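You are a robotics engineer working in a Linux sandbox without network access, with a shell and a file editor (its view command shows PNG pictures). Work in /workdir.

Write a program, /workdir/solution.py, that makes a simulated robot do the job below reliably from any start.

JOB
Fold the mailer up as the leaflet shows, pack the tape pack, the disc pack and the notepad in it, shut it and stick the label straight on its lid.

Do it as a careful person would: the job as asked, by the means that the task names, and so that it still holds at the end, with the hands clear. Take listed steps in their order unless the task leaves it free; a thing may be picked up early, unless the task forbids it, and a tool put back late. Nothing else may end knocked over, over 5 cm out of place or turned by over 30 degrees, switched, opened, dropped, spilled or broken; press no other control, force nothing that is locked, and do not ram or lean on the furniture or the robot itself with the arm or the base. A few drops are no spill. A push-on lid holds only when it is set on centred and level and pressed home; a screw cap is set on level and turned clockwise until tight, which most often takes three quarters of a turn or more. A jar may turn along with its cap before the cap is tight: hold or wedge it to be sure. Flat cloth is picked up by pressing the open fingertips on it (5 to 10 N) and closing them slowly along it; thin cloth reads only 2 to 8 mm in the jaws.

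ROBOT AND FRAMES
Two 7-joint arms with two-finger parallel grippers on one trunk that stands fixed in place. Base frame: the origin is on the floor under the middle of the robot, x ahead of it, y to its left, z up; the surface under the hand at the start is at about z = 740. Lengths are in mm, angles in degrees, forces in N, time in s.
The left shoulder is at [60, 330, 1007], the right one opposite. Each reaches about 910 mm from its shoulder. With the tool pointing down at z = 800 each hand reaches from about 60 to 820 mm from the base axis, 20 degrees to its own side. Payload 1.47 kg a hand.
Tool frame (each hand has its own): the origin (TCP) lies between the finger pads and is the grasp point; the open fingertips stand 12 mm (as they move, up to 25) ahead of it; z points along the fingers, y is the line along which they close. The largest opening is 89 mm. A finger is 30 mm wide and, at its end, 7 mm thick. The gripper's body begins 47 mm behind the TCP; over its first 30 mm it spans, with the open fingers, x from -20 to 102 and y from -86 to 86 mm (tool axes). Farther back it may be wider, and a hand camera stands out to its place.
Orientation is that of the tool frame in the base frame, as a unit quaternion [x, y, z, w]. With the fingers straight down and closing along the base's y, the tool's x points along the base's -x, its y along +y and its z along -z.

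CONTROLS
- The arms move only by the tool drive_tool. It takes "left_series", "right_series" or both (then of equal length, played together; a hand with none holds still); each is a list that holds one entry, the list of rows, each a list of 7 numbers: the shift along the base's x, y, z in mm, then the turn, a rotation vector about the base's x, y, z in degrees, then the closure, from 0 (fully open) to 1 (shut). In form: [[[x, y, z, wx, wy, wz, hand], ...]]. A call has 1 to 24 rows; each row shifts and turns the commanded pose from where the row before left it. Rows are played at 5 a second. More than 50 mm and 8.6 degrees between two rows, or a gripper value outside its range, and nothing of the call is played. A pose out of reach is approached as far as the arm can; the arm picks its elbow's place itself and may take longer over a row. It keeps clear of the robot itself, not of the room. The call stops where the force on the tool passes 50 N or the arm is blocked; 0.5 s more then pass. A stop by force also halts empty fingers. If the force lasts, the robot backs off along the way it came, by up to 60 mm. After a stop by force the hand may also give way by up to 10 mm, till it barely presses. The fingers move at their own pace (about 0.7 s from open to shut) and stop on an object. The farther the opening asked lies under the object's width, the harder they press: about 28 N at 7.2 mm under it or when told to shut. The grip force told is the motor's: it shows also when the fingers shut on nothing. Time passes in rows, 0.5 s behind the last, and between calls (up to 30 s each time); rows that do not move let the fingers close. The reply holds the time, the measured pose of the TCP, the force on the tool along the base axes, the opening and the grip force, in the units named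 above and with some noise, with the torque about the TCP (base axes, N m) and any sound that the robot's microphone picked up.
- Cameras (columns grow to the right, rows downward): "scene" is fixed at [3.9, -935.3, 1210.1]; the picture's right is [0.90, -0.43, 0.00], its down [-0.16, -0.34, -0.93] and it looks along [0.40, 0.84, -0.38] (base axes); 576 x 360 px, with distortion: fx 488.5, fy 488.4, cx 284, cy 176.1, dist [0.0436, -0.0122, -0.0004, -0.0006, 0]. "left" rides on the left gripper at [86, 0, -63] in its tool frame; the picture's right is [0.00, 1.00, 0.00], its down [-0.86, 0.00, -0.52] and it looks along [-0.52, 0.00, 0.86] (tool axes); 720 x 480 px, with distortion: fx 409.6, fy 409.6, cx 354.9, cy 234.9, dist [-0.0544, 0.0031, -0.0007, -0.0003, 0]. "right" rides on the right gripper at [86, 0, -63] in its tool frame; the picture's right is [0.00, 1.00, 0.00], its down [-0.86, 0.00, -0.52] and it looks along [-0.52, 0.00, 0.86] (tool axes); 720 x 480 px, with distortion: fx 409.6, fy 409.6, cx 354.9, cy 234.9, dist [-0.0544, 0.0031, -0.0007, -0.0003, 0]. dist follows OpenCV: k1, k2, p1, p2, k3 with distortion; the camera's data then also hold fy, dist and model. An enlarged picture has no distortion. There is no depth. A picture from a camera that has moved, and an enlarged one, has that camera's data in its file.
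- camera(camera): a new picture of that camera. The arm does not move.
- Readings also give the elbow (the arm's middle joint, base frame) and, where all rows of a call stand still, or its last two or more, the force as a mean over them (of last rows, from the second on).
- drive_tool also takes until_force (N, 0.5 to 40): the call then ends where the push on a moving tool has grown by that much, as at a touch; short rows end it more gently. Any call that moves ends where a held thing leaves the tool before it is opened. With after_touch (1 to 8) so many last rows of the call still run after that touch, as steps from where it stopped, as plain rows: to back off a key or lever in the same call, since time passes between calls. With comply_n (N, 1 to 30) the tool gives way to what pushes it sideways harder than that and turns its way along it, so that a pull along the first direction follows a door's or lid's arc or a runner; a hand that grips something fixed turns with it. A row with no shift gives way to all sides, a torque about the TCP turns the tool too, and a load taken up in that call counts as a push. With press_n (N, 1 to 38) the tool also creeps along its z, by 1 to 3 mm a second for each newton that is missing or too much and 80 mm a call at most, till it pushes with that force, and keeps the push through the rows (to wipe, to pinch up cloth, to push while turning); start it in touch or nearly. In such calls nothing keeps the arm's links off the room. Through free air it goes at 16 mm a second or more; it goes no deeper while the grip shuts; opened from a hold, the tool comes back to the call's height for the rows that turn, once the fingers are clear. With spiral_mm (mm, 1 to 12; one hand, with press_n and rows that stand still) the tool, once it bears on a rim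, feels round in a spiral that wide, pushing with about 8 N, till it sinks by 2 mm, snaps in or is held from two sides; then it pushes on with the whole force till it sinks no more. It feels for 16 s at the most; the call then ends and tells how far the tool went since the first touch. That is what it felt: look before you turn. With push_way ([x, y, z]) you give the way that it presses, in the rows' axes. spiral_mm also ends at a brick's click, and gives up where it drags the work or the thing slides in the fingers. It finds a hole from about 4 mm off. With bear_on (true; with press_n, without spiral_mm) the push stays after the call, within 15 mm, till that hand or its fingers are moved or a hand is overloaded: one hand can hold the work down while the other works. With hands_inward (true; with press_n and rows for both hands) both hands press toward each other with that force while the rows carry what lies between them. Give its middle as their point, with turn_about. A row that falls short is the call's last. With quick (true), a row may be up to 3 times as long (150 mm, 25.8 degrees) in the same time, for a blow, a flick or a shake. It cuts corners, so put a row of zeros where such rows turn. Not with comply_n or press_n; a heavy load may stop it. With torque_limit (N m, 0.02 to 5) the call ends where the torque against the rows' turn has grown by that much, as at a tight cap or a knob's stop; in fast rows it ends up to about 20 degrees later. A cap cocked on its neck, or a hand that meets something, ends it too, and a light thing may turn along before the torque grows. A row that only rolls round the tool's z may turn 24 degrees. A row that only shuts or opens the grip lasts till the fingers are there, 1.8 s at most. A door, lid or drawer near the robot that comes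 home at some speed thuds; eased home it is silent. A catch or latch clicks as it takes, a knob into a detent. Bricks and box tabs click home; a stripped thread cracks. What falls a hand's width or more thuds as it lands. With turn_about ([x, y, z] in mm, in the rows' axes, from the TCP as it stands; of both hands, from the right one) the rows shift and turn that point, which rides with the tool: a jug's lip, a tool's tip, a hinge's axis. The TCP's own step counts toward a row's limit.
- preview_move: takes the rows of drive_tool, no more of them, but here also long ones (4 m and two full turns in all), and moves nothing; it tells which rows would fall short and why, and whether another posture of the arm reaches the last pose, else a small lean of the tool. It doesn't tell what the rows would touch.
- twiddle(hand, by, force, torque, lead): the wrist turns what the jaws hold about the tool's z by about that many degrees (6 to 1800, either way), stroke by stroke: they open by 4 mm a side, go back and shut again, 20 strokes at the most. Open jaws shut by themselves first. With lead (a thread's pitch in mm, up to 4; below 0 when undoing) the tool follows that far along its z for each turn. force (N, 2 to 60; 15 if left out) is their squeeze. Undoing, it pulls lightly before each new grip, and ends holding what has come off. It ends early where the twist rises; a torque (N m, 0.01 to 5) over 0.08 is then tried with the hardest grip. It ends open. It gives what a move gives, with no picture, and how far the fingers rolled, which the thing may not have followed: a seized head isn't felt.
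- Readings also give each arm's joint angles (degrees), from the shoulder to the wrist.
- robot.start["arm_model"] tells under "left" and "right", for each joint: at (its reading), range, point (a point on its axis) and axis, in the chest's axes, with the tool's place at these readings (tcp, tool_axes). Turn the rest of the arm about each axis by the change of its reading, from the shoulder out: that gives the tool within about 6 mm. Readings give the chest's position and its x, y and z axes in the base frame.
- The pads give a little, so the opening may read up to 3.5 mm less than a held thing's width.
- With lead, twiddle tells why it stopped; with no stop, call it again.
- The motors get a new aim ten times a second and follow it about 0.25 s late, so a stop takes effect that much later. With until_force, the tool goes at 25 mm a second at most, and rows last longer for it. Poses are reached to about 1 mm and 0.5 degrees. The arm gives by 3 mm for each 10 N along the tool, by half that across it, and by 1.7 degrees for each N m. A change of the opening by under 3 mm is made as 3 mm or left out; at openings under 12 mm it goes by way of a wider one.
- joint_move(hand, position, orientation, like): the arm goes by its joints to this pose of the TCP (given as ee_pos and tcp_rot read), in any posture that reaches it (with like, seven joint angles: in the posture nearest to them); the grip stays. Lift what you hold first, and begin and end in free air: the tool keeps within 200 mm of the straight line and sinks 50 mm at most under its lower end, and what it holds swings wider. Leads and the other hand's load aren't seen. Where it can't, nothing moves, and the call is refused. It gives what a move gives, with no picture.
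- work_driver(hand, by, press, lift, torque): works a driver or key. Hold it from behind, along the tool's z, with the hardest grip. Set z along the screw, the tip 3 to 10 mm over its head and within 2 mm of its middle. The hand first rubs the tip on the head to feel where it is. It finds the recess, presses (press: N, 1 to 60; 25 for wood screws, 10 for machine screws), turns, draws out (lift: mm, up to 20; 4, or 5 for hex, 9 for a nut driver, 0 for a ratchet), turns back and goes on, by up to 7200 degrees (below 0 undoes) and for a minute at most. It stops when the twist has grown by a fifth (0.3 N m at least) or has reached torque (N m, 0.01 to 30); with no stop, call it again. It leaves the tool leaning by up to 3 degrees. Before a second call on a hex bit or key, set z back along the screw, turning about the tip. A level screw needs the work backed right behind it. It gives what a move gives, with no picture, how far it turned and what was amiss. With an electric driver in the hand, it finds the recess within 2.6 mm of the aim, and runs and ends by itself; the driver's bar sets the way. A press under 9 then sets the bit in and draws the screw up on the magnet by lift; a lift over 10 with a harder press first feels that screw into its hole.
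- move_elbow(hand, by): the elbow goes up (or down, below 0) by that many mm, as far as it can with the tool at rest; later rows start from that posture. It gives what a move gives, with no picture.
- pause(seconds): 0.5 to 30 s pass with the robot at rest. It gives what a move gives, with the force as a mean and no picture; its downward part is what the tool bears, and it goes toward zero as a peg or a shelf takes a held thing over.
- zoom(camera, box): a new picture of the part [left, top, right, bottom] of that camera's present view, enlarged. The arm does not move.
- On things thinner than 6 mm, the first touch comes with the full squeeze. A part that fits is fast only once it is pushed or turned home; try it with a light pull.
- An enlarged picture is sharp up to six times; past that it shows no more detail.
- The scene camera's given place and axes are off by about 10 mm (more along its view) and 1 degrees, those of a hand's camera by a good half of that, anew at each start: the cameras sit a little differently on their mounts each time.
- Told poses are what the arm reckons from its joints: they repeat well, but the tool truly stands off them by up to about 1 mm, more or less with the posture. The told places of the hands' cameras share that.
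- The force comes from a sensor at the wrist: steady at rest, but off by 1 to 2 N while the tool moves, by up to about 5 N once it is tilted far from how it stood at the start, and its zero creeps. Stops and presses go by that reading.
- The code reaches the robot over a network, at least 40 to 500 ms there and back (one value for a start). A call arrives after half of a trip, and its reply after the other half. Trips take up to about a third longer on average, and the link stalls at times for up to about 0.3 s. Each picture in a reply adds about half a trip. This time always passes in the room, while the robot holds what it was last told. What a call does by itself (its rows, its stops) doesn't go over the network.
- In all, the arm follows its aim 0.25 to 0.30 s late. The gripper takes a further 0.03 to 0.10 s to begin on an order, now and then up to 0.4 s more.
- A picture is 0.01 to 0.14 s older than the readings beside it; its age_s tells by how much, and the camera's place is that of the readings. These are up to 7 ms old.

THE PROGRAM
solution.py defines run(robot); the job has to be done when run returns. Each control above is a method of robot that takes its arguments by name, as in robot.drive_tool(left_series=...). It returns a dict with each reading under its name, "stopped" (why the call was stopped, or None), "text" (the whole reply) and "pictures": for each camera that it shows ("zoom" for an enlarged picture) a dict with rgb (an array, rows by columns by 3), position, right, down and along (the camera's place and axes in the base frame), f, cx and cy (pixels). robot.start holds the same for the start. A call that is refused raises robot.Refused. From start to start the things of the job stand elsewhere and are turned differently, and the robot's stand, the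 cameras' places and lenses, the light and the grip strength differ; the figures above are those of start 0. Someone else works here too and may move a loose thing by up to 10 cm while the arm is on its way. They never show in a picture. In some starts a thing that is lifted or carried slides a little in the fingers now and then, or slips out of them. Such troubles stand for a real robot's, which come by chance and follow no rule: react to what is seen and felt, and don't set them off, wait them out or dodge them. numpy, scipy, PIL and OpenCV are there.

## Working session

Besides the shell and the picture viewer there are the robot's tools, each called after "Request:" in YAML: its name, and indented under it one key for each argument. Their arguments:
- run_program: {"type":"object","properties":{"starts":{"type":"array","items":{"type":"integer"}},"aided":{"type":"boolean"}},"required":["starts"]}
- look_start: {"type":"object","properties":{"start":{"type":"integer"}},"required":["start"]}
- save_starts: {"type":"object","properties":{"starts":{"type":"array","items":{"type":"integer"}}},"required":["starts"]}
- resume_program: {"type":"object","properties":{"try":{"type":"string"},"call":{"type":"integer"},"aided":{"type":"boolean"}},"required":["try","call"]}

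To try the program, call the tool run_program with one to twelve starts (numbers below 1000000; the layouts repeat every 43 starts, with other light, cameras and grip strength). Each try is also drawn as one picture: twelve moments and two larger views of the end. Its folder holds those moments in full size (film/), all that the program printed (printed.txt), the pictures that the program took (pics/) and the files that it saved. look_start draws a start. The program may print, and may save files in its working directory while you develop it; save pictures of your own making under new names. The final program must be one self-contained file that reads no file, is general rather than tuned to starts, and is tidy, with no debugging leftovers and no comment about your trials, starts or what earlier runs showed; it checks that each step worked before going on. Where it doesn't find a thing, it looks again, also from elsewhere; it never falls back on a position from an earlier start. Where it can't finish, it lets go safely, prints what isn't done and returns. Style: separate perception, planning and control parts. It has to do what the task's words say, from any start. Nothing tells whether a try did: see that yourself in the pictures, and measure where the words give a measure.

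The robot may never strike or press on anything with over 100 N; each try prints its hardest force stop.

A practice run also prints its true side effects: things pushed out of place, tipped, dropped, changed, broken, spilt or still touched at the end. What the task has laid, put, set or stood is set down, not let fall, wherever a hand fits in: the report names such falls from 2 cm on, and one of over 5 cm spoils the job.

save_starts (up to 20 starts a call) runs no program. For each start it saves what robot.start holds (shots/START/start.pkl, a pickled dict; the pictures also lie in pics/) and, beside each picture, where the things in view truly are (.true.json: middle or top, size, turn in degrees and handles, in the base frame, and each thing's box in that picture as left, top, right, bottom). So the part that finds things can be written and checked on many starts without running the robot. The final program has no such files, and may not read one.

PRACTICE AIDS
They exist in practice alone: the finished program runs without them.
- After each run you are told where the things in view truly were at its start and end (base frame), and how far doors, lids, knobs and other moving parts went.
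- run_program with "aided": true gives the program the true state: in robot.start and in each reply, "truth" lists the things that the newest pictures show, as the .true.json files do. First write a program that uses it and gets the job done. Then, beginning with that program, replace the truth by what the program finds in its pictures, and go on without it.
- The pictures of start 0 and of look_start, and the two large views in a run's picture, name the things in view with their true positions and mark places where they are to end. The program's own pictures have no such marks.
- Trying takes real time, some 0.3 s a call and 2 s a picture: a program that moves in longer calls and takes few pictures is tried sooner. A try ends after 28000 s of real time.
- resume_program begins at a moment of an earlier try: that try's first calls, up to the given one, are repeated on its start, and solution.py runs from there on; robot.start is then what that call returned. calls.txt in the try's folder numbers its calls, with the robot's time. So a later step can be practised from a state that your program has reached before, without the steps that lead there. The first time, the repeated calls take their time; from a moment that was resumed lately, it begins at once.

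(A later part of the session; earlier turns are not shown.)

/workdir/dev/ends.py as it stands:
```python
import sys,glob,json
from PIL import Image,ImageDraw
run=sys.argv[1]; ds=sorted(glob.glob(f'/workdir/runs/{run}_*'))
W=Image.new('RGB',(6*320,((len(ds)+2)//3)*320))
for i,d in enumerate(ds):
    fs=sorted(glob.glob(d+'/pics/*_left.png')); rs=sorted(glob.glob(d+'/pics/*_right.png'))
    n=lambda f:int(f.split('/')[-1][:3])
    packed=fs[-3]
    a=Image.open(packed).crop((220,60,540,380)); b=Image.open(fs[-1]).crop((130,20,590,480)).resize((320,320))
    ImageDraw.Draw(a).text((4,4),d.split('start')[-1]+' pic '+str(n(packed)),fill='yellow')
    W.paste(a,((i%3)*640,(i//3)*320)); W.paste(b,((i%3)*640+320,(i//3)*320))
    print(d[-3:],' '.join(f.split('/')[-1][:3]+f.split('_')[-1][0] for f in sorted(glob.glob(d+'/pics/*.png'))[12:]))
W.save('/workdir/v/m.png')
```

Request:
resume_program:
  try: "100_start519"
  call: 83
  aided: true

```text
start 519: the program ran to its end; ended at 168 s after 2 calls; force stops 0; side effects: parcel front is still touched; parcel left dust is still touched; picture: runs/104_start519/film.png
truly, at the start (base frame, mm): mailer middle [389.0, -164.0, 741.0], turned -60.0 degrees; tape pack middle [302.0, 236.0, 756.0], turned -88.0 degrees; mailer inside top [393.0, -162.0, 743.0], turned -60.0 degrees; disc pack middle [402.0, 235.0, 756.0], turned -95.0 degrees; notepad middle [502.0, 234.0, 756.0], turned -86.0 degrees; label middle [345.0, -534.0, 815.0], turned -73.0 degrees; mailer right outer wall middle [459.0, -285.0, 741.0], turned to 0.0 degrees (shut 90.0, open 0.0); mailer right wall top middle [479.0, -319.0, 741.0], turned to 0.0 degrees (shut 90.0, open 0.0); mailer right front ear middle [369.0, -322.0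, 741.0], turned to -0.0 degrees (shut 90.0, open 0.0); mailer right inner wall middle [499.0, -353.0, 741.0], turned to 0.0 degrees (shut 90.0, open 0.0); mailer right back ear middle [537.0, -226.0, 741.0], turned to 0.0 degrees (shut 90.0, open 0.0); mailer front wall middle [305.0, -212.0, 741.0], turned to 0.0 degrees (shut 90.0, open 0.0); mailer back wall middle [474.0, -115.0, 741.0], turned to -0.0 degrees (shut 90.0, open 0.0); mailer right lid wing middle [617.0, -170.0, 741.0], turned to 0.0 degrees (shut 90.0, open 0.0); goods board middle [402.0, 235.0, 744.0], turned -91.0 degrees; label feeder middle [381.0, -523.0, 777.0], turned -73.0 degrees
truly, at the end (base frame, mm): mailer middle [429.0, -107.0, 742.0], turned -89.0 degrees; tape pack middle [302.0, 236.0, 756.0], turned -88.0 degrees; mailer inside top [433.0, -107.0, 743.0], turned -89.0 degrees; disc pack middle [402.0, 235.0, 756.0], turned -95.0 degrees; notepad middle [502.0, 234.0, 756.0], turned -86.0 degrees; label middle [345.0, -534.0, 815.0], turned -73.0 degrees; mailer left lid wing middle [548.0, 14.0, 861.0], turned to -0.6 degrees (shut 90.0, open 0.0); mailer front wall middle [366.0, -108.0, 778.0], turned to 88.5 degrees (shut 90.0, open 0.0); mailer right front ear middle [359.0, -234.0, 776.0], turned to -18.9 degrees (shut 90.0, open 0.0); mailer left back ear middle [505.0, 21.0, 773.0], turned to 0.1 degrees (shut 90.0, open 0.0); mailer lid middle [549.0, -106.0, 861.0], turned to 2.8 degrees (shut 90.0, open 0.0); mailer right outer wall middle [431.0, -247.0, 742.0], turned to 0.0 degrees (shut 90.0, open 0.0); mailer back wall middle [507.0, -106.0, 774.0], turned to 62.6 degrees (shut 90.0, open 0.0); mailer tuck flap middle [588.0, -105.0, 945.0], turned to 0.0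 degrees (shut 90.0, open 0.0); mailer left front ear middle [356.0, 18.0, 776.0], turned to -18.9 degrees (shut 90.0, open 0.0); mailer right back ear middle [508.0, -234.0, 773.0], turned to 0.1 degrees (shut 90.0, open 0.0)
truly, parts that move: mailer right outer wall turns from 90 (shut) to 0 (open) degrees: 0 at the start, 0 to 0 on the way, 0 at the end; mailer right wall top turns from 90 (shut) to 0 (open) degrees: 0 at the start, 0 to 0 on the way, 0 at the end; mailer right front ear turns from 90 (shut) to 0 (open) degrees: -0 at the start, -38.2 to -0 on the way, -18.9 at the end; mailer right inner wall turns from 90 (shut) to 0 (open) degrees: 0 at the start, 0 to 0 on the way, -0 at the end; mailer right back ear turns from 90 (shut) to 0 (open) degrees: 0 at the start, 0 to 0.1 on the way, 0.1 at the end; mailer front wall turns from 90 (shut) to 0 (open) degrees: 0 at the start, 0 to 150.8 on the way, 88.5 at the end; mailer back wall turns from 90 (shut) to 0 (open) degrees: -0 at the start, -0 to 62.6 on the way, 62.6 at the end; mailer right lid wing turns from 90 (shut) to 0 (open) degrees: 0 at the start, 0 to 0 on the way, 0 at the end
['left_ee_pos: [554.1, 28.1, 875.2]', 'left_wrist_force: [1.2, -0.4, 0.7]', 'left_grip_width: 2.8', 'left_grasp_force: 24.8', 'right_ee_pos: [365.5, -137.2, 812.6]', 'right_tcp_rot: [0.703, 0.711, 0.011, 0.009]', 'right_wrist_force: [-0.6, 0.1, 0.9]', 'right_torque: [0.12, 0.11, 0.09]', 'right_grip_width: 3.2', 'right_grasp_force: 25.2', "left joints allow a turn about the tool's z of: [260.0, -90.0]"]
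mailer {'centre': [429.0, -107.0, 742.0], 'yaw': -89.0, 'tilt': 0}
mailer inside {'yaw': -89.0}
mailer left lid wing {'centre': [548.0, 14.0, 861.0], 'now': -0.6}
mailer front wall {'centre': [366.0, -108.0, 778.0], 'now': 88.4}
mailer right front ear {'centre': [359.0, -234.0, 777.0], 'now': -18.9}
mailer left back ear {'centre': [505.0, 21.0, 773.0], 'now': 0.1}
mailer lid {'centre': [549.0, -106.0, 861.0], 'now': 2.8}
mailer right outer wall {'centre': [431.0, -247.0, 742.0], 'now': 0.0}
mailer back wall {'centre': [507.0, -106.0, 774.0], 'now': 62.6}
mailer tuck flap {'centre': [588.0, -105.0, 945.0], 'now': 0.0}
mailer left front ear {'centre': [356.0, 18.0, 776.0], 'now': -18.9}
mailer right back ear {'centre': [508.0, -234.0, 773.0], 'now': 0.1}
```

```bash
cd /workdir; cat src/d_eyes.py; sed -n 330,380p src/e_fold.py; cat src/z_run.py
```

```text
# ---------------------------------------------------------------- control: looking

def overlook(hand, point, turn, lean=CAMERA_TILT, heading=0):
    """The pose that puts a hand's camera at a point. With the full lean it looks straight down."""
    heading += 180 + SIDE[hand] * turn
    pose = Pose((0, 0, 0), heading, (-lean * cos(heading), -lean * sin(heading)), OPEN)
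    return pose.shifted(point - pose.tcp - pose.rotation.apply(CAMERA_PLACE))


class Eyes:
    """Takes the hand cameras to where they see, and keeps what was last known of the mailer and the things."""

    SURE, FAIRLY_SURE, LIKELY = 0.55, 0.42, 0.32

    def __init__(self, arms):
        self.arms = arms
        self.mounts = {hand: np.zeros(6) for hand in SIDE}
        self.mailer = None
        self.places = {}

    def view(self, hand, pose=None):
        if pose:
            self.arms.travel(hand, pose)
        picture = self.arms.call("camera", camera=hand)["pictures"][hand]
        return View(picture, hand, self.mounts[hand], self.arms.width(hand))

    def survey(self):
        """Find the blank, and the cameras' true mounts by seeing it from several sides. Returns the pictures."""
        for x in (490, 420, 600):
            views = [self.view(hand, overlook(hand, vec(x, side * 200, 1280), 180)) for hand, side in SIDE.items()]
            blank = find_blank(views)
            if not blank:
                continue
            middle = blank.frame.point(70, 0, 0)
            for hand, side in SIDE.items():
                self.arms.park(OTHER[hand])
                views += [self.view(hand, pose) for pose in (
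                    overlook(hand, middle + (0, 0, 440), 180), overlook(hand, middle + (0, 0, 400), 90),
                    overlook(hand, middle + (-190, side * 50, 370), 20, 0))]
            self.mailer, mounts = fit_outline(views, blank, calibrate=list(SIDE))
            if self.mailer.agreement > 0.8:
                self.mounts = mounts
                for view in views:
                    view.mount = mounts[view.hand]
                return views
        raise Failure("the flat mailer was not found")

    def fit_mailer(self, view, free=(), headings=(0,)):
        """The mailer as a picture shows it: near where it was, or else wherever it has got to."""
        near = fit_outline([view], self.mailer, free)[0]
        if near.agreement > 0.85:
            return near
        moved = fit_outline([view], match_silhouette([view], self.mailer, free, headings), free)[0]
        return max(near, moved, key=lambda mailer: mailer.agreement)

    def check_mailer(self, hand, free=()):
        """Look from a hand's own side, and take over the mailer's place and its free folds. Returns the picture."""
        side = SIDE[hand]
        for place, turn in (((10, side * 200, 400), 270), ((90, side * 190, 420), 245), ((-50, side * 250, 440), 270)):
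            box = Frame(self.mailer.frame.origin, np.clip(self.mailer.frame.heading, -10, 10))
            view = self.view(hand, overlook(hand, box.point(place), turn, 0, box.heading))
            seen = self.fit_mailer(view, free, (0, -25, 25))
            if seen.agreement > 0.6:
                self.mailer = seen
                return view
        raise Failure("the mailer does not have the shape that it should have by now")

    def spot(self, view, thing, near, radius, floors):
        """The frame of a thing's top, if a picture shows it lying on one of the floors near a point."""
        sureness, place = best(find_thing(view, thing, top_of(thing, near, floor), radius) for floor in floors)
        if sureness < self.SURE:
            return None
        self.places[thing.name] = place
        return place

    def glimpse(self, view, thing, frame, leeway, widest):
        """The frame of a print that is seen too aslant or too bent for its edges to be judged, or None."""
        drawn = sketch(thing, 1.5)
        likeness, place = best(match_print(view, turned, drawn, leeway, 1.5) for turned in turns(frame, widest, 0.5))
        return place if likeness > self.LIKELY else None

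    def confirm(self, view, thing, floors):
        """The frame of a thing's top, if a close picture shows it on one of the floors where it was last seen."""
        last = self.places[thing.name]
        sureness, place = best(confirm_thing(view, thing, Frame(top_of(thing, last.origin, floor), last.heading))
                               for floor in floors)
        return place if sureness > self.FAIRLY_SURE else None

    def search(self, hand, thing, floors):
        """Look for a thing from above, first where it was last seen and then all over this hand's side."""
        side = SIDE[hand]
        spots = [(x, side * y) for y in (420, 240, 60) for x in (400, 580)]
        if thing.name in self.places:
            spots.insert(0, self.places[thing.name].origin[:2])
        for x, y in spots:
            view = self.view(hand, overlook(hand, vec(max(x, 330), y - side * 60, TABLE + 400), 90, 20))
            if place := self.spot(view, thing, (x, y), 280, floors):
                return place
        raise Failure(f"the {thing.name} was not found")

    def find_lost(self, hand, thing, floors):
        """How a thing has come to lie that left a hand at its last known place."""
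        near = self.places[thing.name].origin
        views = [self.view(hand, overlook(hand, vec(max(near[0], 420) + x, near[1] + y, TABLE + 410), 90))
                 for x, y in ((-30, 10), (-100, -60), (0, 110))]
        return find_fallen(views, thing, near, 170) or Lie(self.search(hand, thing, floors), Rotation.identity())


class Work:
    """What all steps of the job share."""

    def __init__(self, arms, eyes, site):
        self.arms, self.eyes, self.site = arms, eyes, site

    @property
    def box(self):
        return self.eyes.mailer.frame

    @property
    def folds(self):
        return self.eyes.mailer.folds

    def folded(self, angles):
        self.folds.update(angles)

    def insist(self, step, free):
        """Do a step. If it fails, let go, see how the mailer and its free folds stand now, and do it again."""
        for _ in range(2):
            try:
                return step()
            except Failure:
                for hand in SIDE:
                    self.arms.let_go(hand)
                self.eyes.check_mailer(LEFT, free)
                self.arms.park(LEFT)
        return step()

    def must_hold(self, hand, part):
        if not self.arms.holds(hand):
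            raise Failure(f"the {hand} hand has no hold of the {part}")

    def hold_down(self, force):
        """Bear on what lies under the left hand. The push is aimed aslant, since the arm gives sideways under it."""
        self.arms.touch(LEFT, (0, 0, -20))
        self.arms.bear(LEFT, force, (-0.48, 0.28, -1))

    def hover(self, hand, stance, height):
        """Take up a stance over the mailer, and again if this hand's camera shows it to have been moved."""
        for _ in range(3):
            self.arms.move_both({mover: [pose] for mover, pose in stance(height).items()})
            seen = self.eyes.fit_mailer(self.eyes.view(hand), headings=(0, -25, 25))
            if seen.agreement < 0.6:
                raise Failure("the mailer is not where it was")
            if np.linalg.norm(seen.frame.origin - self.box.origin) < 5:
                return
            self.eyes.mailer = seen
            self.arms.move_both({mover: [self.arms.aim[mover].shifted(0, 0, 20)] for mover in SIDE})
        raise Failure("the mailer does not stay in its place")

    def carry(self, hand, station):
        """Slide the mailer over the table to a station by what a hand holds of it."""
        path = [self.arms.aim[hand]]
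        for goal in self.site.route(self.box, station):
            start, grip = self.box, path[-1]
            turn = goal.heading - start.heading
            path += [grip.turned(start.origin, about_z(turn * part)).shifted((goal.origin - start.origin) * part)
                     for part in np.linspace(0, 1, 2 + int(abs(turn) / 3))[1:]]
            self.eyes.mailer.frame = goal
        self.arms.move(hand, *path[1:], speed=70)

    def wall_grip(self, hand, opening=0.0):
        """The pose of a hand on the front end of a side wall, leaning away from the lid."""
        return self.box.pose(hand, (-28, SIDE[hand] * 100, 48), 0, (-22, 0), opening)

    def take_wall(self, hand):
        ready = self.wall_grip(hand, 40)
        self.arms.travel(hand, ready.backed(110))
        self.arms.move(hand, ready.backed(50))
        self.arms.move(hand, ready, self.wall_grip(hand), self.wall_grip(hand), speed=80)
        self.must_hold(hand, "side wall")

    def leave_wall(self, hand):
        self.arms.move(hand, self.wall_grip(hand, 34), speed=40)
        self.arms.move(hand, self.arms.aim[hand].backed(110))

    def check_tray(self):
        """Look at the folded tray, and slide it back if it has been moved off its station. Returns the picture."""
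        view = self.eyes.check_mailer(LEFT, ("lid",))
        if np.linalg.norm(self.box.origin - self.site.place(FOR_PACKING).origin) < 25 and abs(self.box.heading) < 7:
            return view
        self.take_wall(LEFT)
        self.carry(LEFT, FOR_PACKING)
        self.leave_wall(LEFT)
        return self.eyes.check_mailer(LEFT, ("lid",))
        level, edge = arms.aim[LEFT], self.box.point(0, HALF_WIDTH + CARD / 2, 0)
        self.raise_side(RIGHT, [level.turned(edge, spin(self.box.way(-1, 0, 0), angle)) for angle in steps(0, 9, 3)])
        self.roll_side(RIGHT, 0, 165)
        self.lock_side(RIGHT)
        self.folded({"back": 90})
        arms.move(RIGHT, arms.aim[RIGHT].backed(90))
        arms.park(RIGHT)
        self.carry(LEFT, FOR_PACKING)
        arms.move(LEFT, self.side_grip(LEFT, 26), speed=40)
        arms.move(LEFT, arms.aim[LEFT].backed(110))
        self.check_tray()


# ---------------------------------------------------------------- the job

TASKS = ("fold the walls up", "fold the ears in", "roll the side walls over", "pack the goods", "shut the lid",
         "stick the label on")


def take_stock(arms, eyes):
    """Look the table over. Returns the site as planning sees it."""
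    for hand, side in SIDE.items():
        arms.swing(hand, overlook(hand, vec(490, side * 200, 1280), 180))
    views = eyes.survey()
    for thing in GOODS:
        any(eyes.spot(view, thing, (480, 300), 330, (MAT,)) for view in views[:5])
    label = eyes.spot(views[1], LABEL, (430, -430), 260, (FEEDER,)) or eyes.search(RIGHT, LABEL, (FEEDER,))
    return Site(taken_places(views, Site.FRAME, Site.HALF, Site.PITCH), label)


def job(arms, eyes, site):
    """The steps of each of the tasks."""
    folder, packer, closer, labeller = (kind(arms, eyes, site) for kind in (Folder, Packer, Closer, Labeller))
    return [(folder.take_up_front_wall, folder.stand_up_walls), (folder.fold_right_ears, folder.fold_left_ears),
            (folder.fold_left_side, folder.fold_right_side), (packer.pack,), (closer.shut,),
            (labeller.lay, labeller.press_on)]


def run(robot):
    arms = Arms(robot)
    eyes = Eyes(arms)
    done = 0
    try:
        for task in job(arms, eyes, take_stock(arms, eyes)):
            for step in task:
                step()
            done += 1
        print("The mailer is folded, packed, shut and labelled.")
    except (Failure, robot.Refused) as trouble:
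        for hand in SIDE:
            with suppress(Failure, robot.Refused):
                arms.let_go(hand)
        print(f"Stopped, since {trouble}. Not done: {', '.join(TASKS[done:])}.")
```

View /workdir/runs/100_start519/film/10_175s.png

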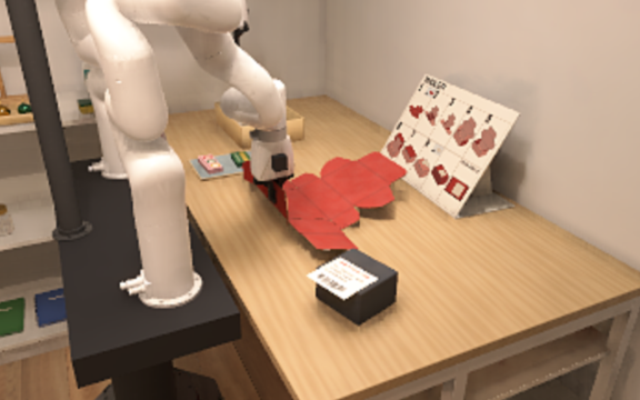

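Request:
resume_program:
  try: "100_start519"
  call: 87
  aided: true

```text
start 519: the program ran to its end; ended at 175 s after 2 calls; force stops 0; side effects: parcel front is still touched; picture: runs/105_start519/film.png
truly, at the start (base frame, mm): mailer middle [389.0, -164.0, 741.0], turned -60.0 degrees; tape pack middle [302.0, 236.0, 756.0], turned -88.0 degrees; mailer inside top [393.0, -162.0, 743.0], turned -60.0 degrees; disc pack middle [402.0, 235.0, 756.0], turned -95.0 degrees; notepad middle [502.0, 234.0, 756.0], turned -86.0 degrees; label middle [345.0, -534.0, 815.0], turned -73.0 degrees; mailer right outer wall middle [459.0, -285.0, 741.0], turned to 0.0 degrees (shut 90.0, open 0.0); mailer right wall top middle [479.0, -319.0, 741.0], turned to 0.0 degrees (shut 90.0, open 0.0); mailer right front ear middle [369.0, -322.0, 741.0], turned to -0.0 degrees (shut 90.0, open 0.0); mailer right inner wall middle [499.0, -353.0, 741.0], turned to 0.0 degrees (shut 90.0, open 0.0); mailer right back ear middle [537.0, -226.0, 741.0], turned to 0.0 degrees (shut 90.0, open 0.0); mailer front wall middle [305.0, -212.0, 741.0], turned to 0.0 degrees (shut 90.0, open 0.0); mailer back wall middle [474.0, -115.0, 741.0], turned to -0.0 degrees (shut 90.0, open 0.0); mailer right lid wing middle [617.0, -170.0, 741.0], turned to 0.0 degrees (shut 90.0, open 0.0); goods board middle [402.0, 235.0, 744.0], turned -91.0 degrees; label feeder middle [381.0, -523.0, 777.0], turned -73.0 degrees
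truly, at the end (base frame, mm): mailer middle [430.0, -108.0, 742.0], turned -89.0 degrees; tape pack middle [302.0, 236.0, 756.0], turned -88.0 degrees; mailer inside top [434.0, -108.0, 743.0], turned -89.0 degrees; disc pack middle [402.0, 235.0, 756.0], turned -95.0 degrees; notepad middle [502.0, 234.0, 756.0], turned -86.0 degrees; label middle [345.0, -534.0, 815.0], turned -73.0 degrees; mailer front wall middle [367.0, -108.0, 778.0], turned to 88.2 degrees (shut 90.0, open 0.0); mailer right front ear middle [359.0, -234.0, 777.0], turned to -18.9 degrees (shut 90.0, open 0.0); mailer right outer wall middle [431.0, -248.0, 742.0], turned to -0.0 degrees (shut 90.0, open 0.0); mailer left front ear middle [357.0, 18.0, 776.0], turned to -18.9 degrees (shut 90.0, open 0.0); mailer back wall middle [520.0, -107.0, 764.0], turned to 38.4 degrees (shut 90.0, open 0.0); mailer right wall top middle [431.0, -287.0, 742.0], turned to 0.0 degrees (shut 90.0, open 0.0); mailer right back ear middle [520.0, -234.0, 764.0], turned to 0.1 degrees (shut 90.0, open 0.0); mailer left outer wall middle [428.0, 32.0, 742.0], turned to 0.2 degrees (shut 90.0, open 0.0); mailer right inner wall middle [432.0, -327.0, 742.0], turned to -0.0 degrees (shut 90.0, open 0.0); mailer left back ear middle [517.0, 21.0, 763.0], turned to 0.1 degrees (shut 90.0, open 0.0)
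truly, parts that move: mailer right outer wall turns from 90 (shut) to 0 (open) degrees: 0 at the start, 0 to 0 on the way, -0 at the end; mailer right wall top turns from 90 (shut) to 0 (open) degrees: 0 at the start, 0 to 0 on the way, 0 at the end; mailer right front ear turns from 90 (shut) to 0 (open) degrees: -0 at the start, -38.2 to -0 on the way, -18.9 at the end; mailer right inner wall turns from 90 (shut) to 0 (open) degrees: 0 at the start, 0 to 0 on the way, -0 at the end; mailer right back ear turns from 90 (shut) to 0 (open) degrees: 0 at the start, 0 to 0.1 on the way, 0.1 at the end; mailer front wall turns from 90 (shut) to 0 (open) degrees: 0 at the start, 0 to 150.8 on the way, 88.2 at the end; mailer back wall turns from 90 (shut) to 0 (open) degrees: -0 at the start, -0 to 62.6 on the way, 38.4 at the end; mailer right lid wing turns from 90 (shut) to 0 (open) degrees: 0 at the start, 0 to 0 on the way, 0 at the end
['left_ee_pos: [450.1, 420.2, 1075.4]', 'left_wrist_force: [-0.1, 0.1, 0.1]', 'left_grip_width: 20.0', 'left_grasp_force: 0.0', 'right_ee_pos: [365.9, -137.2, 812.5]', 'right_tcp_rot: [0.704, 0.71, 0.011, 0.011]', 'right_wrist_force: [0.0, 0.2, -0.1]', 'right_torque: [0.03, 0.0, -0.01]', 'right_grip_width: 2.8', 'right_grasp_force: 25.2']
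mailer {'centre': [430.0, -108.0, 742.0], 'yaw': -89.0, 'tilt': 0}
mailer inside {'yaw': -89.0}
mailer front wall {'centre': [367.0, -108.0, 778.0], 'now': 88.2}
mailer right front ear {'centre': [359.0, -234.0, 777.0], 'now': -18.9}
mailer right outer wall {'centre': [431.0, -248.0, 742.0], 'now': -0.0}
mailer left front ear {'centre': [357.0, 18.0, 776.0], 'now': -18.9}
mailer back wall {'centre': [520.0, -107.0, 764.0], 'now': 38.4}
mailer right wall top {'centre': [431.0, -287.0, 742.0], 'now': 0.0}
mailer right back ear {'centre': [520.0, -234.0, 764.0], 'now': 0.1}
mailer left outer wall {'centre': [428.0, 32.0, 742.0], 'now': 0.2}
mailer right inner wall {'centre': [432.0, -327.0, 742.0], 'now': -0.0}
mailer left back ear {'centre': [517.0, 21.0, 763.0], 'now': 0.1}
```

```bash
cd /workdir; ls runs/105_start519/film runs/105_start519/pics; python3 - <<'E'
import cv2, numpy as np, glob
a=cv2.imread('runs/100_start519/film/10_175s.png'); b=cv2.imread(sorted(glob.glob('runs/105_start519/film/*.png'))[-1])
print(a.shape,b.shape)
f=lambda im: cv2.resize(im[100:290,200:440],None,fx=2.7,fy=2.7,interpolation=cv2.INTER_CUBIC)
cv2.imwrite('v/m.png',np.hstack([f(a),f(b)]))
E
```

```text
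runs/105_start519/film:
00_143s.png
01_143s.png
02_156s.png
03_156s.png
04_165s.png
05_165s.png
06_174s.png
07_174s.png
08_174s.png
09_174s.png
10_175s.png
11_175s.png

runs/105_start519/pics:
114_scene.json
114_scene.png
115_zoom.json
115_zoom.png
(400, 640, 3) (400, 640, 3)
```

View /workdir/v/m.png

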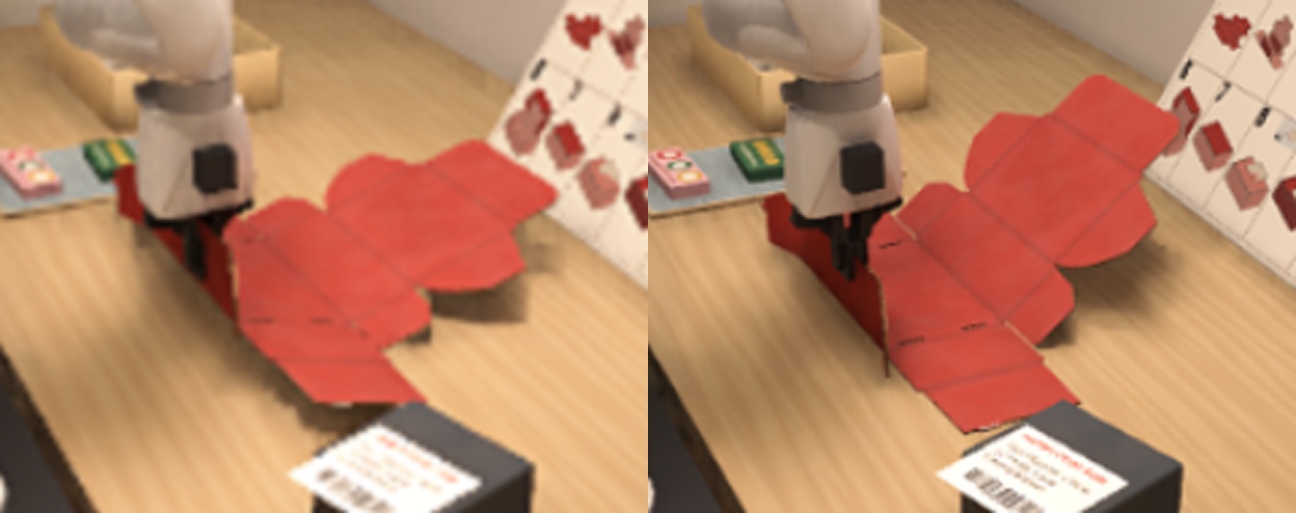

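```bash
cd /workdir
grep -n "must_hold\|take_wall\|take_wing\|take_front_wall" src/*.py; cat dev/sub.py; grep ^CK runs/092_start199/log.txt; sed -n 1,60p dev/fake.py | cut -c1-220
```

```text
src/d_eyes.py:140:    def must_hold(self, hand, part):
src/d_eyes.py:177:    def take_wall(self, hand):
src/d_eyes.py:182:        self.must_hold(hand, "side wall")
src/d_eyes.py:193:        self.take_wall(LEFT)
src/e_fold.py:101:        self.must_hold(RIGHT, "front wall")
src/e_fold.py:140:        self.must_hold(LEFT, "lid")
src/e_fold.py:151:    def take_front_wall(self, hand, angle):
src/e_fold.py:158:        self.must_hold(hand, "front wall")
src/e_fold.py:244:    def take_wing(self, hand, angle):
src/e_fold.py:249:        self.must_hold(hand, "lid")
src/e_fold.py:284:        self.take_front_wall(holder, self.folds["front"])
src/e_fold.py:317:        self.take_wing(RIGHT, self.folds["back"])
src/f_pack.py:139:        self.take_wall(RIGHT)
src/g_shut.py:19:        self.must_hold(LEFT, "lid's flap")
src/g_shut.py:76:        self.take_wall(RIGHT)
src/g_shut.py:82:        self.take_wall(LEFT)
def sub(f,a,b,n=1):
    f='/workdir/'+f; s=open(f).read(); assert s.count(a)>=1,(f,a); open(f,'w').write(s.replace(a,b) if n==0 else s.replace(a,b,n))
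CK 0 31 t 45.3 box 375,-43 7
CK 1 62 t 99.6 box 382,-41 0
CK 2 101 t 190.9 box 430,-67 -1
CK 3 134 t 254.3 box 448,-37 -0
CK 4 161 t 307.1 box 452,-66 0
CK 5 186 t 359.9 box 450,-64 0
CK 6 217 t 427.1 box 472,-71 -0
CK 7 336 t 628.8 box 473,-71 -0
CK 8 406 t 796.4 box 470,-70 -0
CK 9 437 t 859.2 box 470,-70 -0
CK 10 467 t 897.4 box 470,-70 -0
"""kinematic dry run of the job: fake.py [layouts] ; prints posture problems per step"""
import sys,glob,pickle; sys.path.insert(0,'/workdir/dev')
for _f in sorted(glob.glob('/workdir/src/*.py')): exec(open(_f).read())
import kin,truth as TR
np.set_printoptions(precision=0,suppress=True,linewidth=200)
class Fake:
    class Refused(Exception): pass
    def __init__(s,start):
        s.q={h:np.array(start[h+'_joint angles']) for h in SIDE}; s.cmd={h:kin.fk(h,s.q[h])[:2] for h in SIDE}; s.w={h:OPEN for h in SIDE}
        s.start={**s.read(),'arm_model':start['arm_model']}; s.bad={}; s.trace=False; s.rows=0
    def read(s,text=''):
        r=dict(text=text,stopped=None)
        for h in SIDE:
            p,R,_,_=kin.fk(h,s.q[h]); r.update({h+'_ee_pos':p,h+'_tcp_rot':Rotation.from_matrix(R).as_quat(),h+'_wrist_force':np.array([-14.,0,0])*(sys._getframe(1).f_code.co_name=='drive_tool' and s.pry),h+'_grip_width'
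        return r
    def who(s):
        f=sys._getframe(2)
        while not(isinstance(f.f_locals.get('self'),Work) or f.f_code.co_name in('take_stock','run1')) or f.f_code.co_name in('hover','hold_down','<listcomp>'): f=f.f_back
        return f.f_code.co_name[:14]
    def note(s,h,who,e=0,a=0):
        q=s.q[h]; p,R,ax,pt=kin.fk(h,q); lo,hi=kin.AM[h]['range'].T; m=np.minimum(q-lo,hi-q); el=pt[3]
        P=np.array([p-R[:,2]*d for d in(0,80,160,247)]+[p+R@[100,0,-75]]); col=min(np.hypot(P[:,0]-60,abs(P[:,1])-330)+np.maximum(P[:,2]-1100,0))
        for k,v in(('miss',e+2*a-1.5),('lim%d'%(m.argmin()+1),6-m.min()-6*(m.argmin()==3 and q[3]>90)),('j6',-q[5]-8),('elbow',min(SIDE[h]*el[1]-400,1190-el[2])-(0 if h==LEFT else 150)),('col',130-col),('j4',q[3]-(177 if
            if v>0: s.bad[who,h[0].upper(),k]=max(v,s.bad.get((who,h[0].upper(),k),0))
    def drive_tool(s,**k):
        who=s.who(); text=''; s.pry=who.startswith('pry')
        for h in SIDE:
            for r in k.get(h+'_series',[[]])[0]:
                s.rows+=1; p,R=s.cmd[h]; n=2 if np.linalg.norm(r[:3])>12 or np.linalg.norm(r[3:6])>3 else 1
                for _ in range(n):
                    p=p+np.array(r[:3])/n; R=cv2.Rodrigues(np.radians(r[3:6])/n)[0]@R; s.q[h],e,a,_=kin.solve(h,s.q[h],p,R,{})
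                s.cmd[h]=p,R; s.w[h]=OPEN*(1-r[6]); s.note(h,who,e,a)
            if h+'_series' in k:
                s.cmd[h]=kin.fk(h,s.q[h])[:2]
                if s.trace: print(who,h[0],s.cmd[h][0],s.q[h],kin.fk(h,s.q[h])[3][3])
        return s.read()
    def joint_move(s,hand,position,orientation,like):
        R=Rotation.from_quat(orientation).as_matrix(); q,e,a,_=kin.solve(hand,np.clip(like,*kin.AM[hand]['range'].T),np.array(position),R,{'n':40})
        if e+a>2: s.bad[s.who(),hand[0].upper(),'refused']=1; raise s.Refused
        A,B=s.cmd[hand][0],np.array(position); q0=s.q[hand]; who=s.who()+'*'
        for t in np.linspace(0,1,9)[1:-1]:
            s.q[hand]=q0+(q-q0)*t; P=kin.fk(hand,s.q[hand])[0]; s.note(hand,who)
            dev=np.linalg.norm(P-A-(B-A)*np.clip((P-A)@(B-A)/((B-A)@(B-A)+1),0,1)); sink=min(A[2],B[2])-P[2]
            for k,v,lim in(('sweep',dev,130),('sink',sink,25)):
                if v>lim: s.bad[who,hand[0].upper(),k]=max(v,s.bad.get((who,hand[0].upper(),k),0))
        s.q[hand]=q; s.cmd[hand]=np.array(position),R; s.note(hand,who)
        if s.trace: print(s.who()+'*',hand[0],s.cmd[hand][0],q,kin.fk(hand,q)[3][3])
        return s.read()
    def move_elbow(s,hand,by): return s.read()
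    def pause(s,seconds): return s.read()
class Blind(Eyes):
    def view(s,hand,pose=None):
        if pose: s.arms.travel(hand,pose)
        return type('V',(),dict(hand=hand))()
    def fit_mailer(s,view,free=(),headings=()):
        f={**dict.fromkeys(free,0),**s.mailer.folds}
        if sys._getframe(2).f_code.co_name=='push_away' and sys._getframe(1).f_code.co_name=='check_mailer': s.mailer.frame=Frame(s.mailer.frame.point(sys._getframe(2).f_locals['lacking'],0,0),s.mailer.frame.heading)
        if 'back' in free and 40<f['back']<88: f['back']=73 if 'right back ear' in f else 81
        if f.get('lid')==86: f['lid']=91
        return Mailer(s.mailer.frame,f,1)
```

```bash
cd /workdir; cat src/g_shut.py; python3 dev/ends.py 100
```

```text
# ---------------------------------------------------------------- control: shutting the lid

class Closer(Work):
    """Creases the lid's flap and wings and tucks them into the tray."""

    HINGE_Z = WALL + CARD / 2

    def flap_grip(self, angle, opening=0.0):
        """The pose of the left hand on the flap when that is folded by this angle."""
        upright = self.box.pose(LEFT, (HALF_DEPTH, 64, 228), 270, (0, 66), opening)
        return upright.turned(self.box.point(HALF_DEPTH, 0, self.HINGE_Z + LID), spin(self.box.way(0, -1, 0), angle))

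    def crease_flap(self, top=105, rest=50):
        arms, ready = self.arms, self.flap_grip(0, 60)
        arms.move(LEFT, ready.backed(60).shifted(self.box.way(-120, 60, 0)), ready.backed(60))
        arms.move(LEFT, ready, self.flap_grip(0), self.flap_grip(0), speed=80)
        self.must_hold(LEFT, "lid's flap")
        arms.move(LEFT, *map(self.flap_grip, steps(0, top, 6)), speed=80)
        arms.move(LEFT, *map(self.flap_grip, steps(top, rest, 6)), speed=80)
        arms.move(LEFT, self.flap_grip(rest, 50), speed=40)
        arms.move(LEFT, arms.aim[LEFT].backed(110))
        self.folded({"flap": rest})

    def wing_push(self, hand, angle):
        """The shut fingers on the outside of a wing that is folded by this angle."""
        side, radius = SIDE[hand], 40
        x = HALF_DEPTH - radius * sin(angle) + np.interp(angle, (0, 90, 150), (14, 0, -6))
        y = 92 + radius * cos(angle) + 10 * sin(angle)
        return self.box.pose(hand, (x, side * y, 116), 270, (np.interp(angle, (30, 140), (0, -28)), side * 52))

    def crease_wing(self, hand, top=163):
        arms = self.arms
        start = self.wing_push(hand, 0).shifted(self.box.way(16, 0, 0))
        arms.move(hand, start.backed(70), start)
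        arms.move(hand, *[self.wing_push(hand, angle) for angle in steps(0, top, 8)], speed=70)
        arms.wait(8)
        arms.move(hand, *[self.wing_push(hand, angle) for angle in steps(top, 70, 10)], speed=70)
        arms.move(hand, arms.aim[hand].backed(70))
        self.folded({f"{hand} wing": 93})

    def on_lid(self, lid):
        """The point on the lid's outside that the rear finger bears on."""
        radius = LID - 62
        return vec(HALF_DEPTH - radius * sin(lid) + 2 * cos(lid), 0, self.HINGE_Z + radius * cos(lid) + 2 * sin(lid))

    def on_flap(self, lid, flap):
        """The point on the flap's outside that the front finger bears on."""
        edge = vec(HALF_DEPTH - LID * sin(lid), 0, self.HINGE_Z + LID * cos(lid))
        return edge + 46 * vec(-sin(lid + flap), 0, cos(lid + flap)) + 2 * vec(cos(lid + flap), 0, sin(lid + flap))

    def cage(self, lid, flap=122):
        """The right hand astride lid and flap, which keeps the flap folded well under."""
        front, rear = self.on_flap(lid, flap), self.on_lid(lid)
        span = rear - front
        lean = np.degrees(np.arctan2(-span[2], span[0]))
        return self.box.pose(RIGHT, (front + rear) / 2, 270, (lean, 0), np.linalg.norm(span))

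    def tuck_path(self):
        """The right hand's way in three legs: fold the flap under, bring it into the tray, lay the lid down."""
        box, last, first = self.box, self.cage(62), np.clip(self.folds["lid"], 0, 45)
        lean = box.local(box.origin + vec(*last.lean, 0))[0]
        hinge, leaning = box.point(HALF_DEPTH, 0, self.HINGE_Z), spin(box.way(0, -1, 0), first)
        fold = [box.pad_pose(RIGHT, self.on_flap(max(flap - 70, 0) / 8, flap), (1, 0, 0), 270, (22, 0), 62)
                .turned(hinge, leaning) for flap in steps(30, 112, 8)]
        lower = [self.cage(lid) for lid in steps(first + 12, 62, 4)]
        lay = [box.pad_pose(RIGHT, self.on_lid(lid), (-1, 0, 0), 270, (np.interp(lid, (62, 76), (lean, 0)), 0),
                            np.interp(lid, (62, 76), (last.opening, 68))) for lid in steps(62, 90, 3)]
        return fold, lower, lay

    def crease_flap_and_wings(self):
        arms = self.arms
        self.check_tray()
        arms.travel(LEFT, self.box.pose(LEFT, (-60, 240, 240), 270))
        self.take_wall(RIGHT)
        if not self.folds.get("flap"):
            self.crease_flap()
        self.crease_wing(LEFT)
        self.leave_wall(RIGHT)
        arms.travel(RIGHT, self.box.pose(RIGHT, (-60, -240, 240), 270))
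        self.take_wall(LEFT)
        self.crease_wing(RIGHT)
        self.leave_wall(LEFT)
        arms.park(LEFT)
        view = self.eyes.check_mailer(RIGHT, ("lid", "flap"))
        if not all(is_folded(view, self.eyes.mailer, f"{hand} wing") for hand in SIDE):
            raise Failure("the lid's wings do not stay folded")

    def hold_tray(self):
        """Bear on the left wall's outer edge, since the tray is too light to stay put while lid and flap are bent."""
        arms, above = self.arms, self.box.pose(LEFT, (-15, 110, 85), 270, (0, 25))
        arms.travel(LEFT, above.backed(70))
        arms.move(LEFT, above, speed=80)
        self.hold_down(22)
        if arms.aim[LEFT].tip[2] < TABLE + WALL - 10:
            raise Failure("the left hand slipped off the side wall")

    def tuck_in(self):
        arms = self.arms
        self.hold_tray()
        fold, lower, lay = self.tuck_path()
        arms.travel(RIGHT, fold[0].shifted(0, 0, 40))
        arms.move(RIGHT, *fold, speed=60)
        arms.move(RIGHT, *lower, *lay, speed=50)
        arms.move(RIGHT, arms.aim[RIGHT].shifted(0, 0, 50).but(opening=80), speed=60)
        arms.ease_off(LEFT)
        arms.move(LEFT, arms.aim[LEFT].backed(90))
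        arms.park(LEFT)
        self.folded({"lid": 78, "flap": 100})
        self.eyes.check_mailer(RIGHT, ("lid",))
        if self.folds["lid"] < 62:
            raise Failure("the lid's flap did not go into the mailer")

    def shut(self):
        arms = self.arms
        for step in (self.crease_flap_and_wings, self.tuck_in):
            self.insist(step, ("lid", "flap"))
        for force in (12, 16, 20):
            arms.move(RIGHT, self.box.pose(RIGHT, (-40, 0, 130), 180, opening=70))
            arms.move(RIGHT, self.box.pose(RIGHT, (-40, 0, 80), 180, opening=70), speed=30)
            arms.press(RIGHT, [arms.aim[RIGHT]] * 10, (0, 0, -1), force)
            home = arms.aim[RIGHT].tip[2] < TABLE + WALL + CARD
            arms.shift(RIGHT, 0, 0, 40, speed=40)
            self.folded({"lid": 86, "flap": 90})
            self.eyes.check_mailer(RIGHT, ("lid",))
            if home and self.folds["lid"] > 81:
                self.folded({"lid": 91})
                return
        raise Failure("the lid does not stay shut")
512 047r 050r 052r 078l 094l 126l 136r 157r 163r 173l 193l 208r 228r 255l 258l 261l 277l 280l 282l 298l 301l 304l 319l 321l 365r 385r 394r 397r 401r 415l 456l
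513 053l 062r 064r 067r 092l 109l 140l 151r 172r 178r 188l 208l 223r 243r 270l 273l 275l 292l 295l 297l 313l 316l 318l 334l 336l 379r 399r 409r 412r 416r 430l 470l
514 046r 048r 051r 077l 093l 125l 135r 156r 163r 173l 193l 208r 228r 255l 258l 261l 277l 280l 282l 298l 301l 304l 319l 322l 365r 385r 394r 397r 401r 415l 456l
515 047r 050r 052r 078l 096l 128l 138r 159r 166r 176l 196l 211r 230r 258l 261l 263l 280l 283l 285l 301l 304l 306l 322l 324l 368r 388r 397r 400r 404r 418l 459l
516 046r 048r 051r 077l 093l 125l 135r 156r 163r 173l 193l 208r 228r 255l 258l 261l 277l 280l 282l 298l 301l 303l 319l 321l 365r 385r 393r 396r 400r 414l 455l
517 047r 049r 052r 078l 094l 126l 136r 157r 164r 174l 194l 209r 229r 256l 259l 262l 278l 281l 283l 299l 302l 305l 320l 323l 366r 386r 395r 398r 402r 416l 457l
518 046l 058l 067r 069r 071r 097l 113l 145l 155r 176r 182r 192l 212l 227r 252r 279l 282l 285l 301l 304l 306l 322l 325l 327l 343l 345l 388r 408r 418r 421r 425r 439l 479l
519 047r 050r 052r 078l 094l
520 044r 046r 072l 089l 121l 131r 152r 159r 169l 189l 204r 224r 257l 260l 262l 279l 283l 285l 296l 298l 316l 319l 321l 337l 339l 382r 402r 411r 415r 419r 432l 473l
521 047r 050r 052r 078l 094l 126l 136r 157r 164r 174l 194l 209r 229r 256l 259l 262l 278l 281l 283l 299l 302l 304l 320l 322l 366r 386r 395r 398r 402r 416l 457l
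522 046l 058l 067r 069r 071r 098l 114l 145l 156r 176r 183r 193l 213l 228r 247r 275l 278l 280l 296l 300l 302l 318l 321l 323l 339l 341l 384r 404r 413r 417r 421r 434l 475l
523 046r 048r 075l 092l 124l 134r 155r 162r 172l 192l 207r 227r 260l 263l 265l 281l 284l 287l 303l 306l 308l 324l 326l 369r 389r 399r 402r 406r 420l 460l
```

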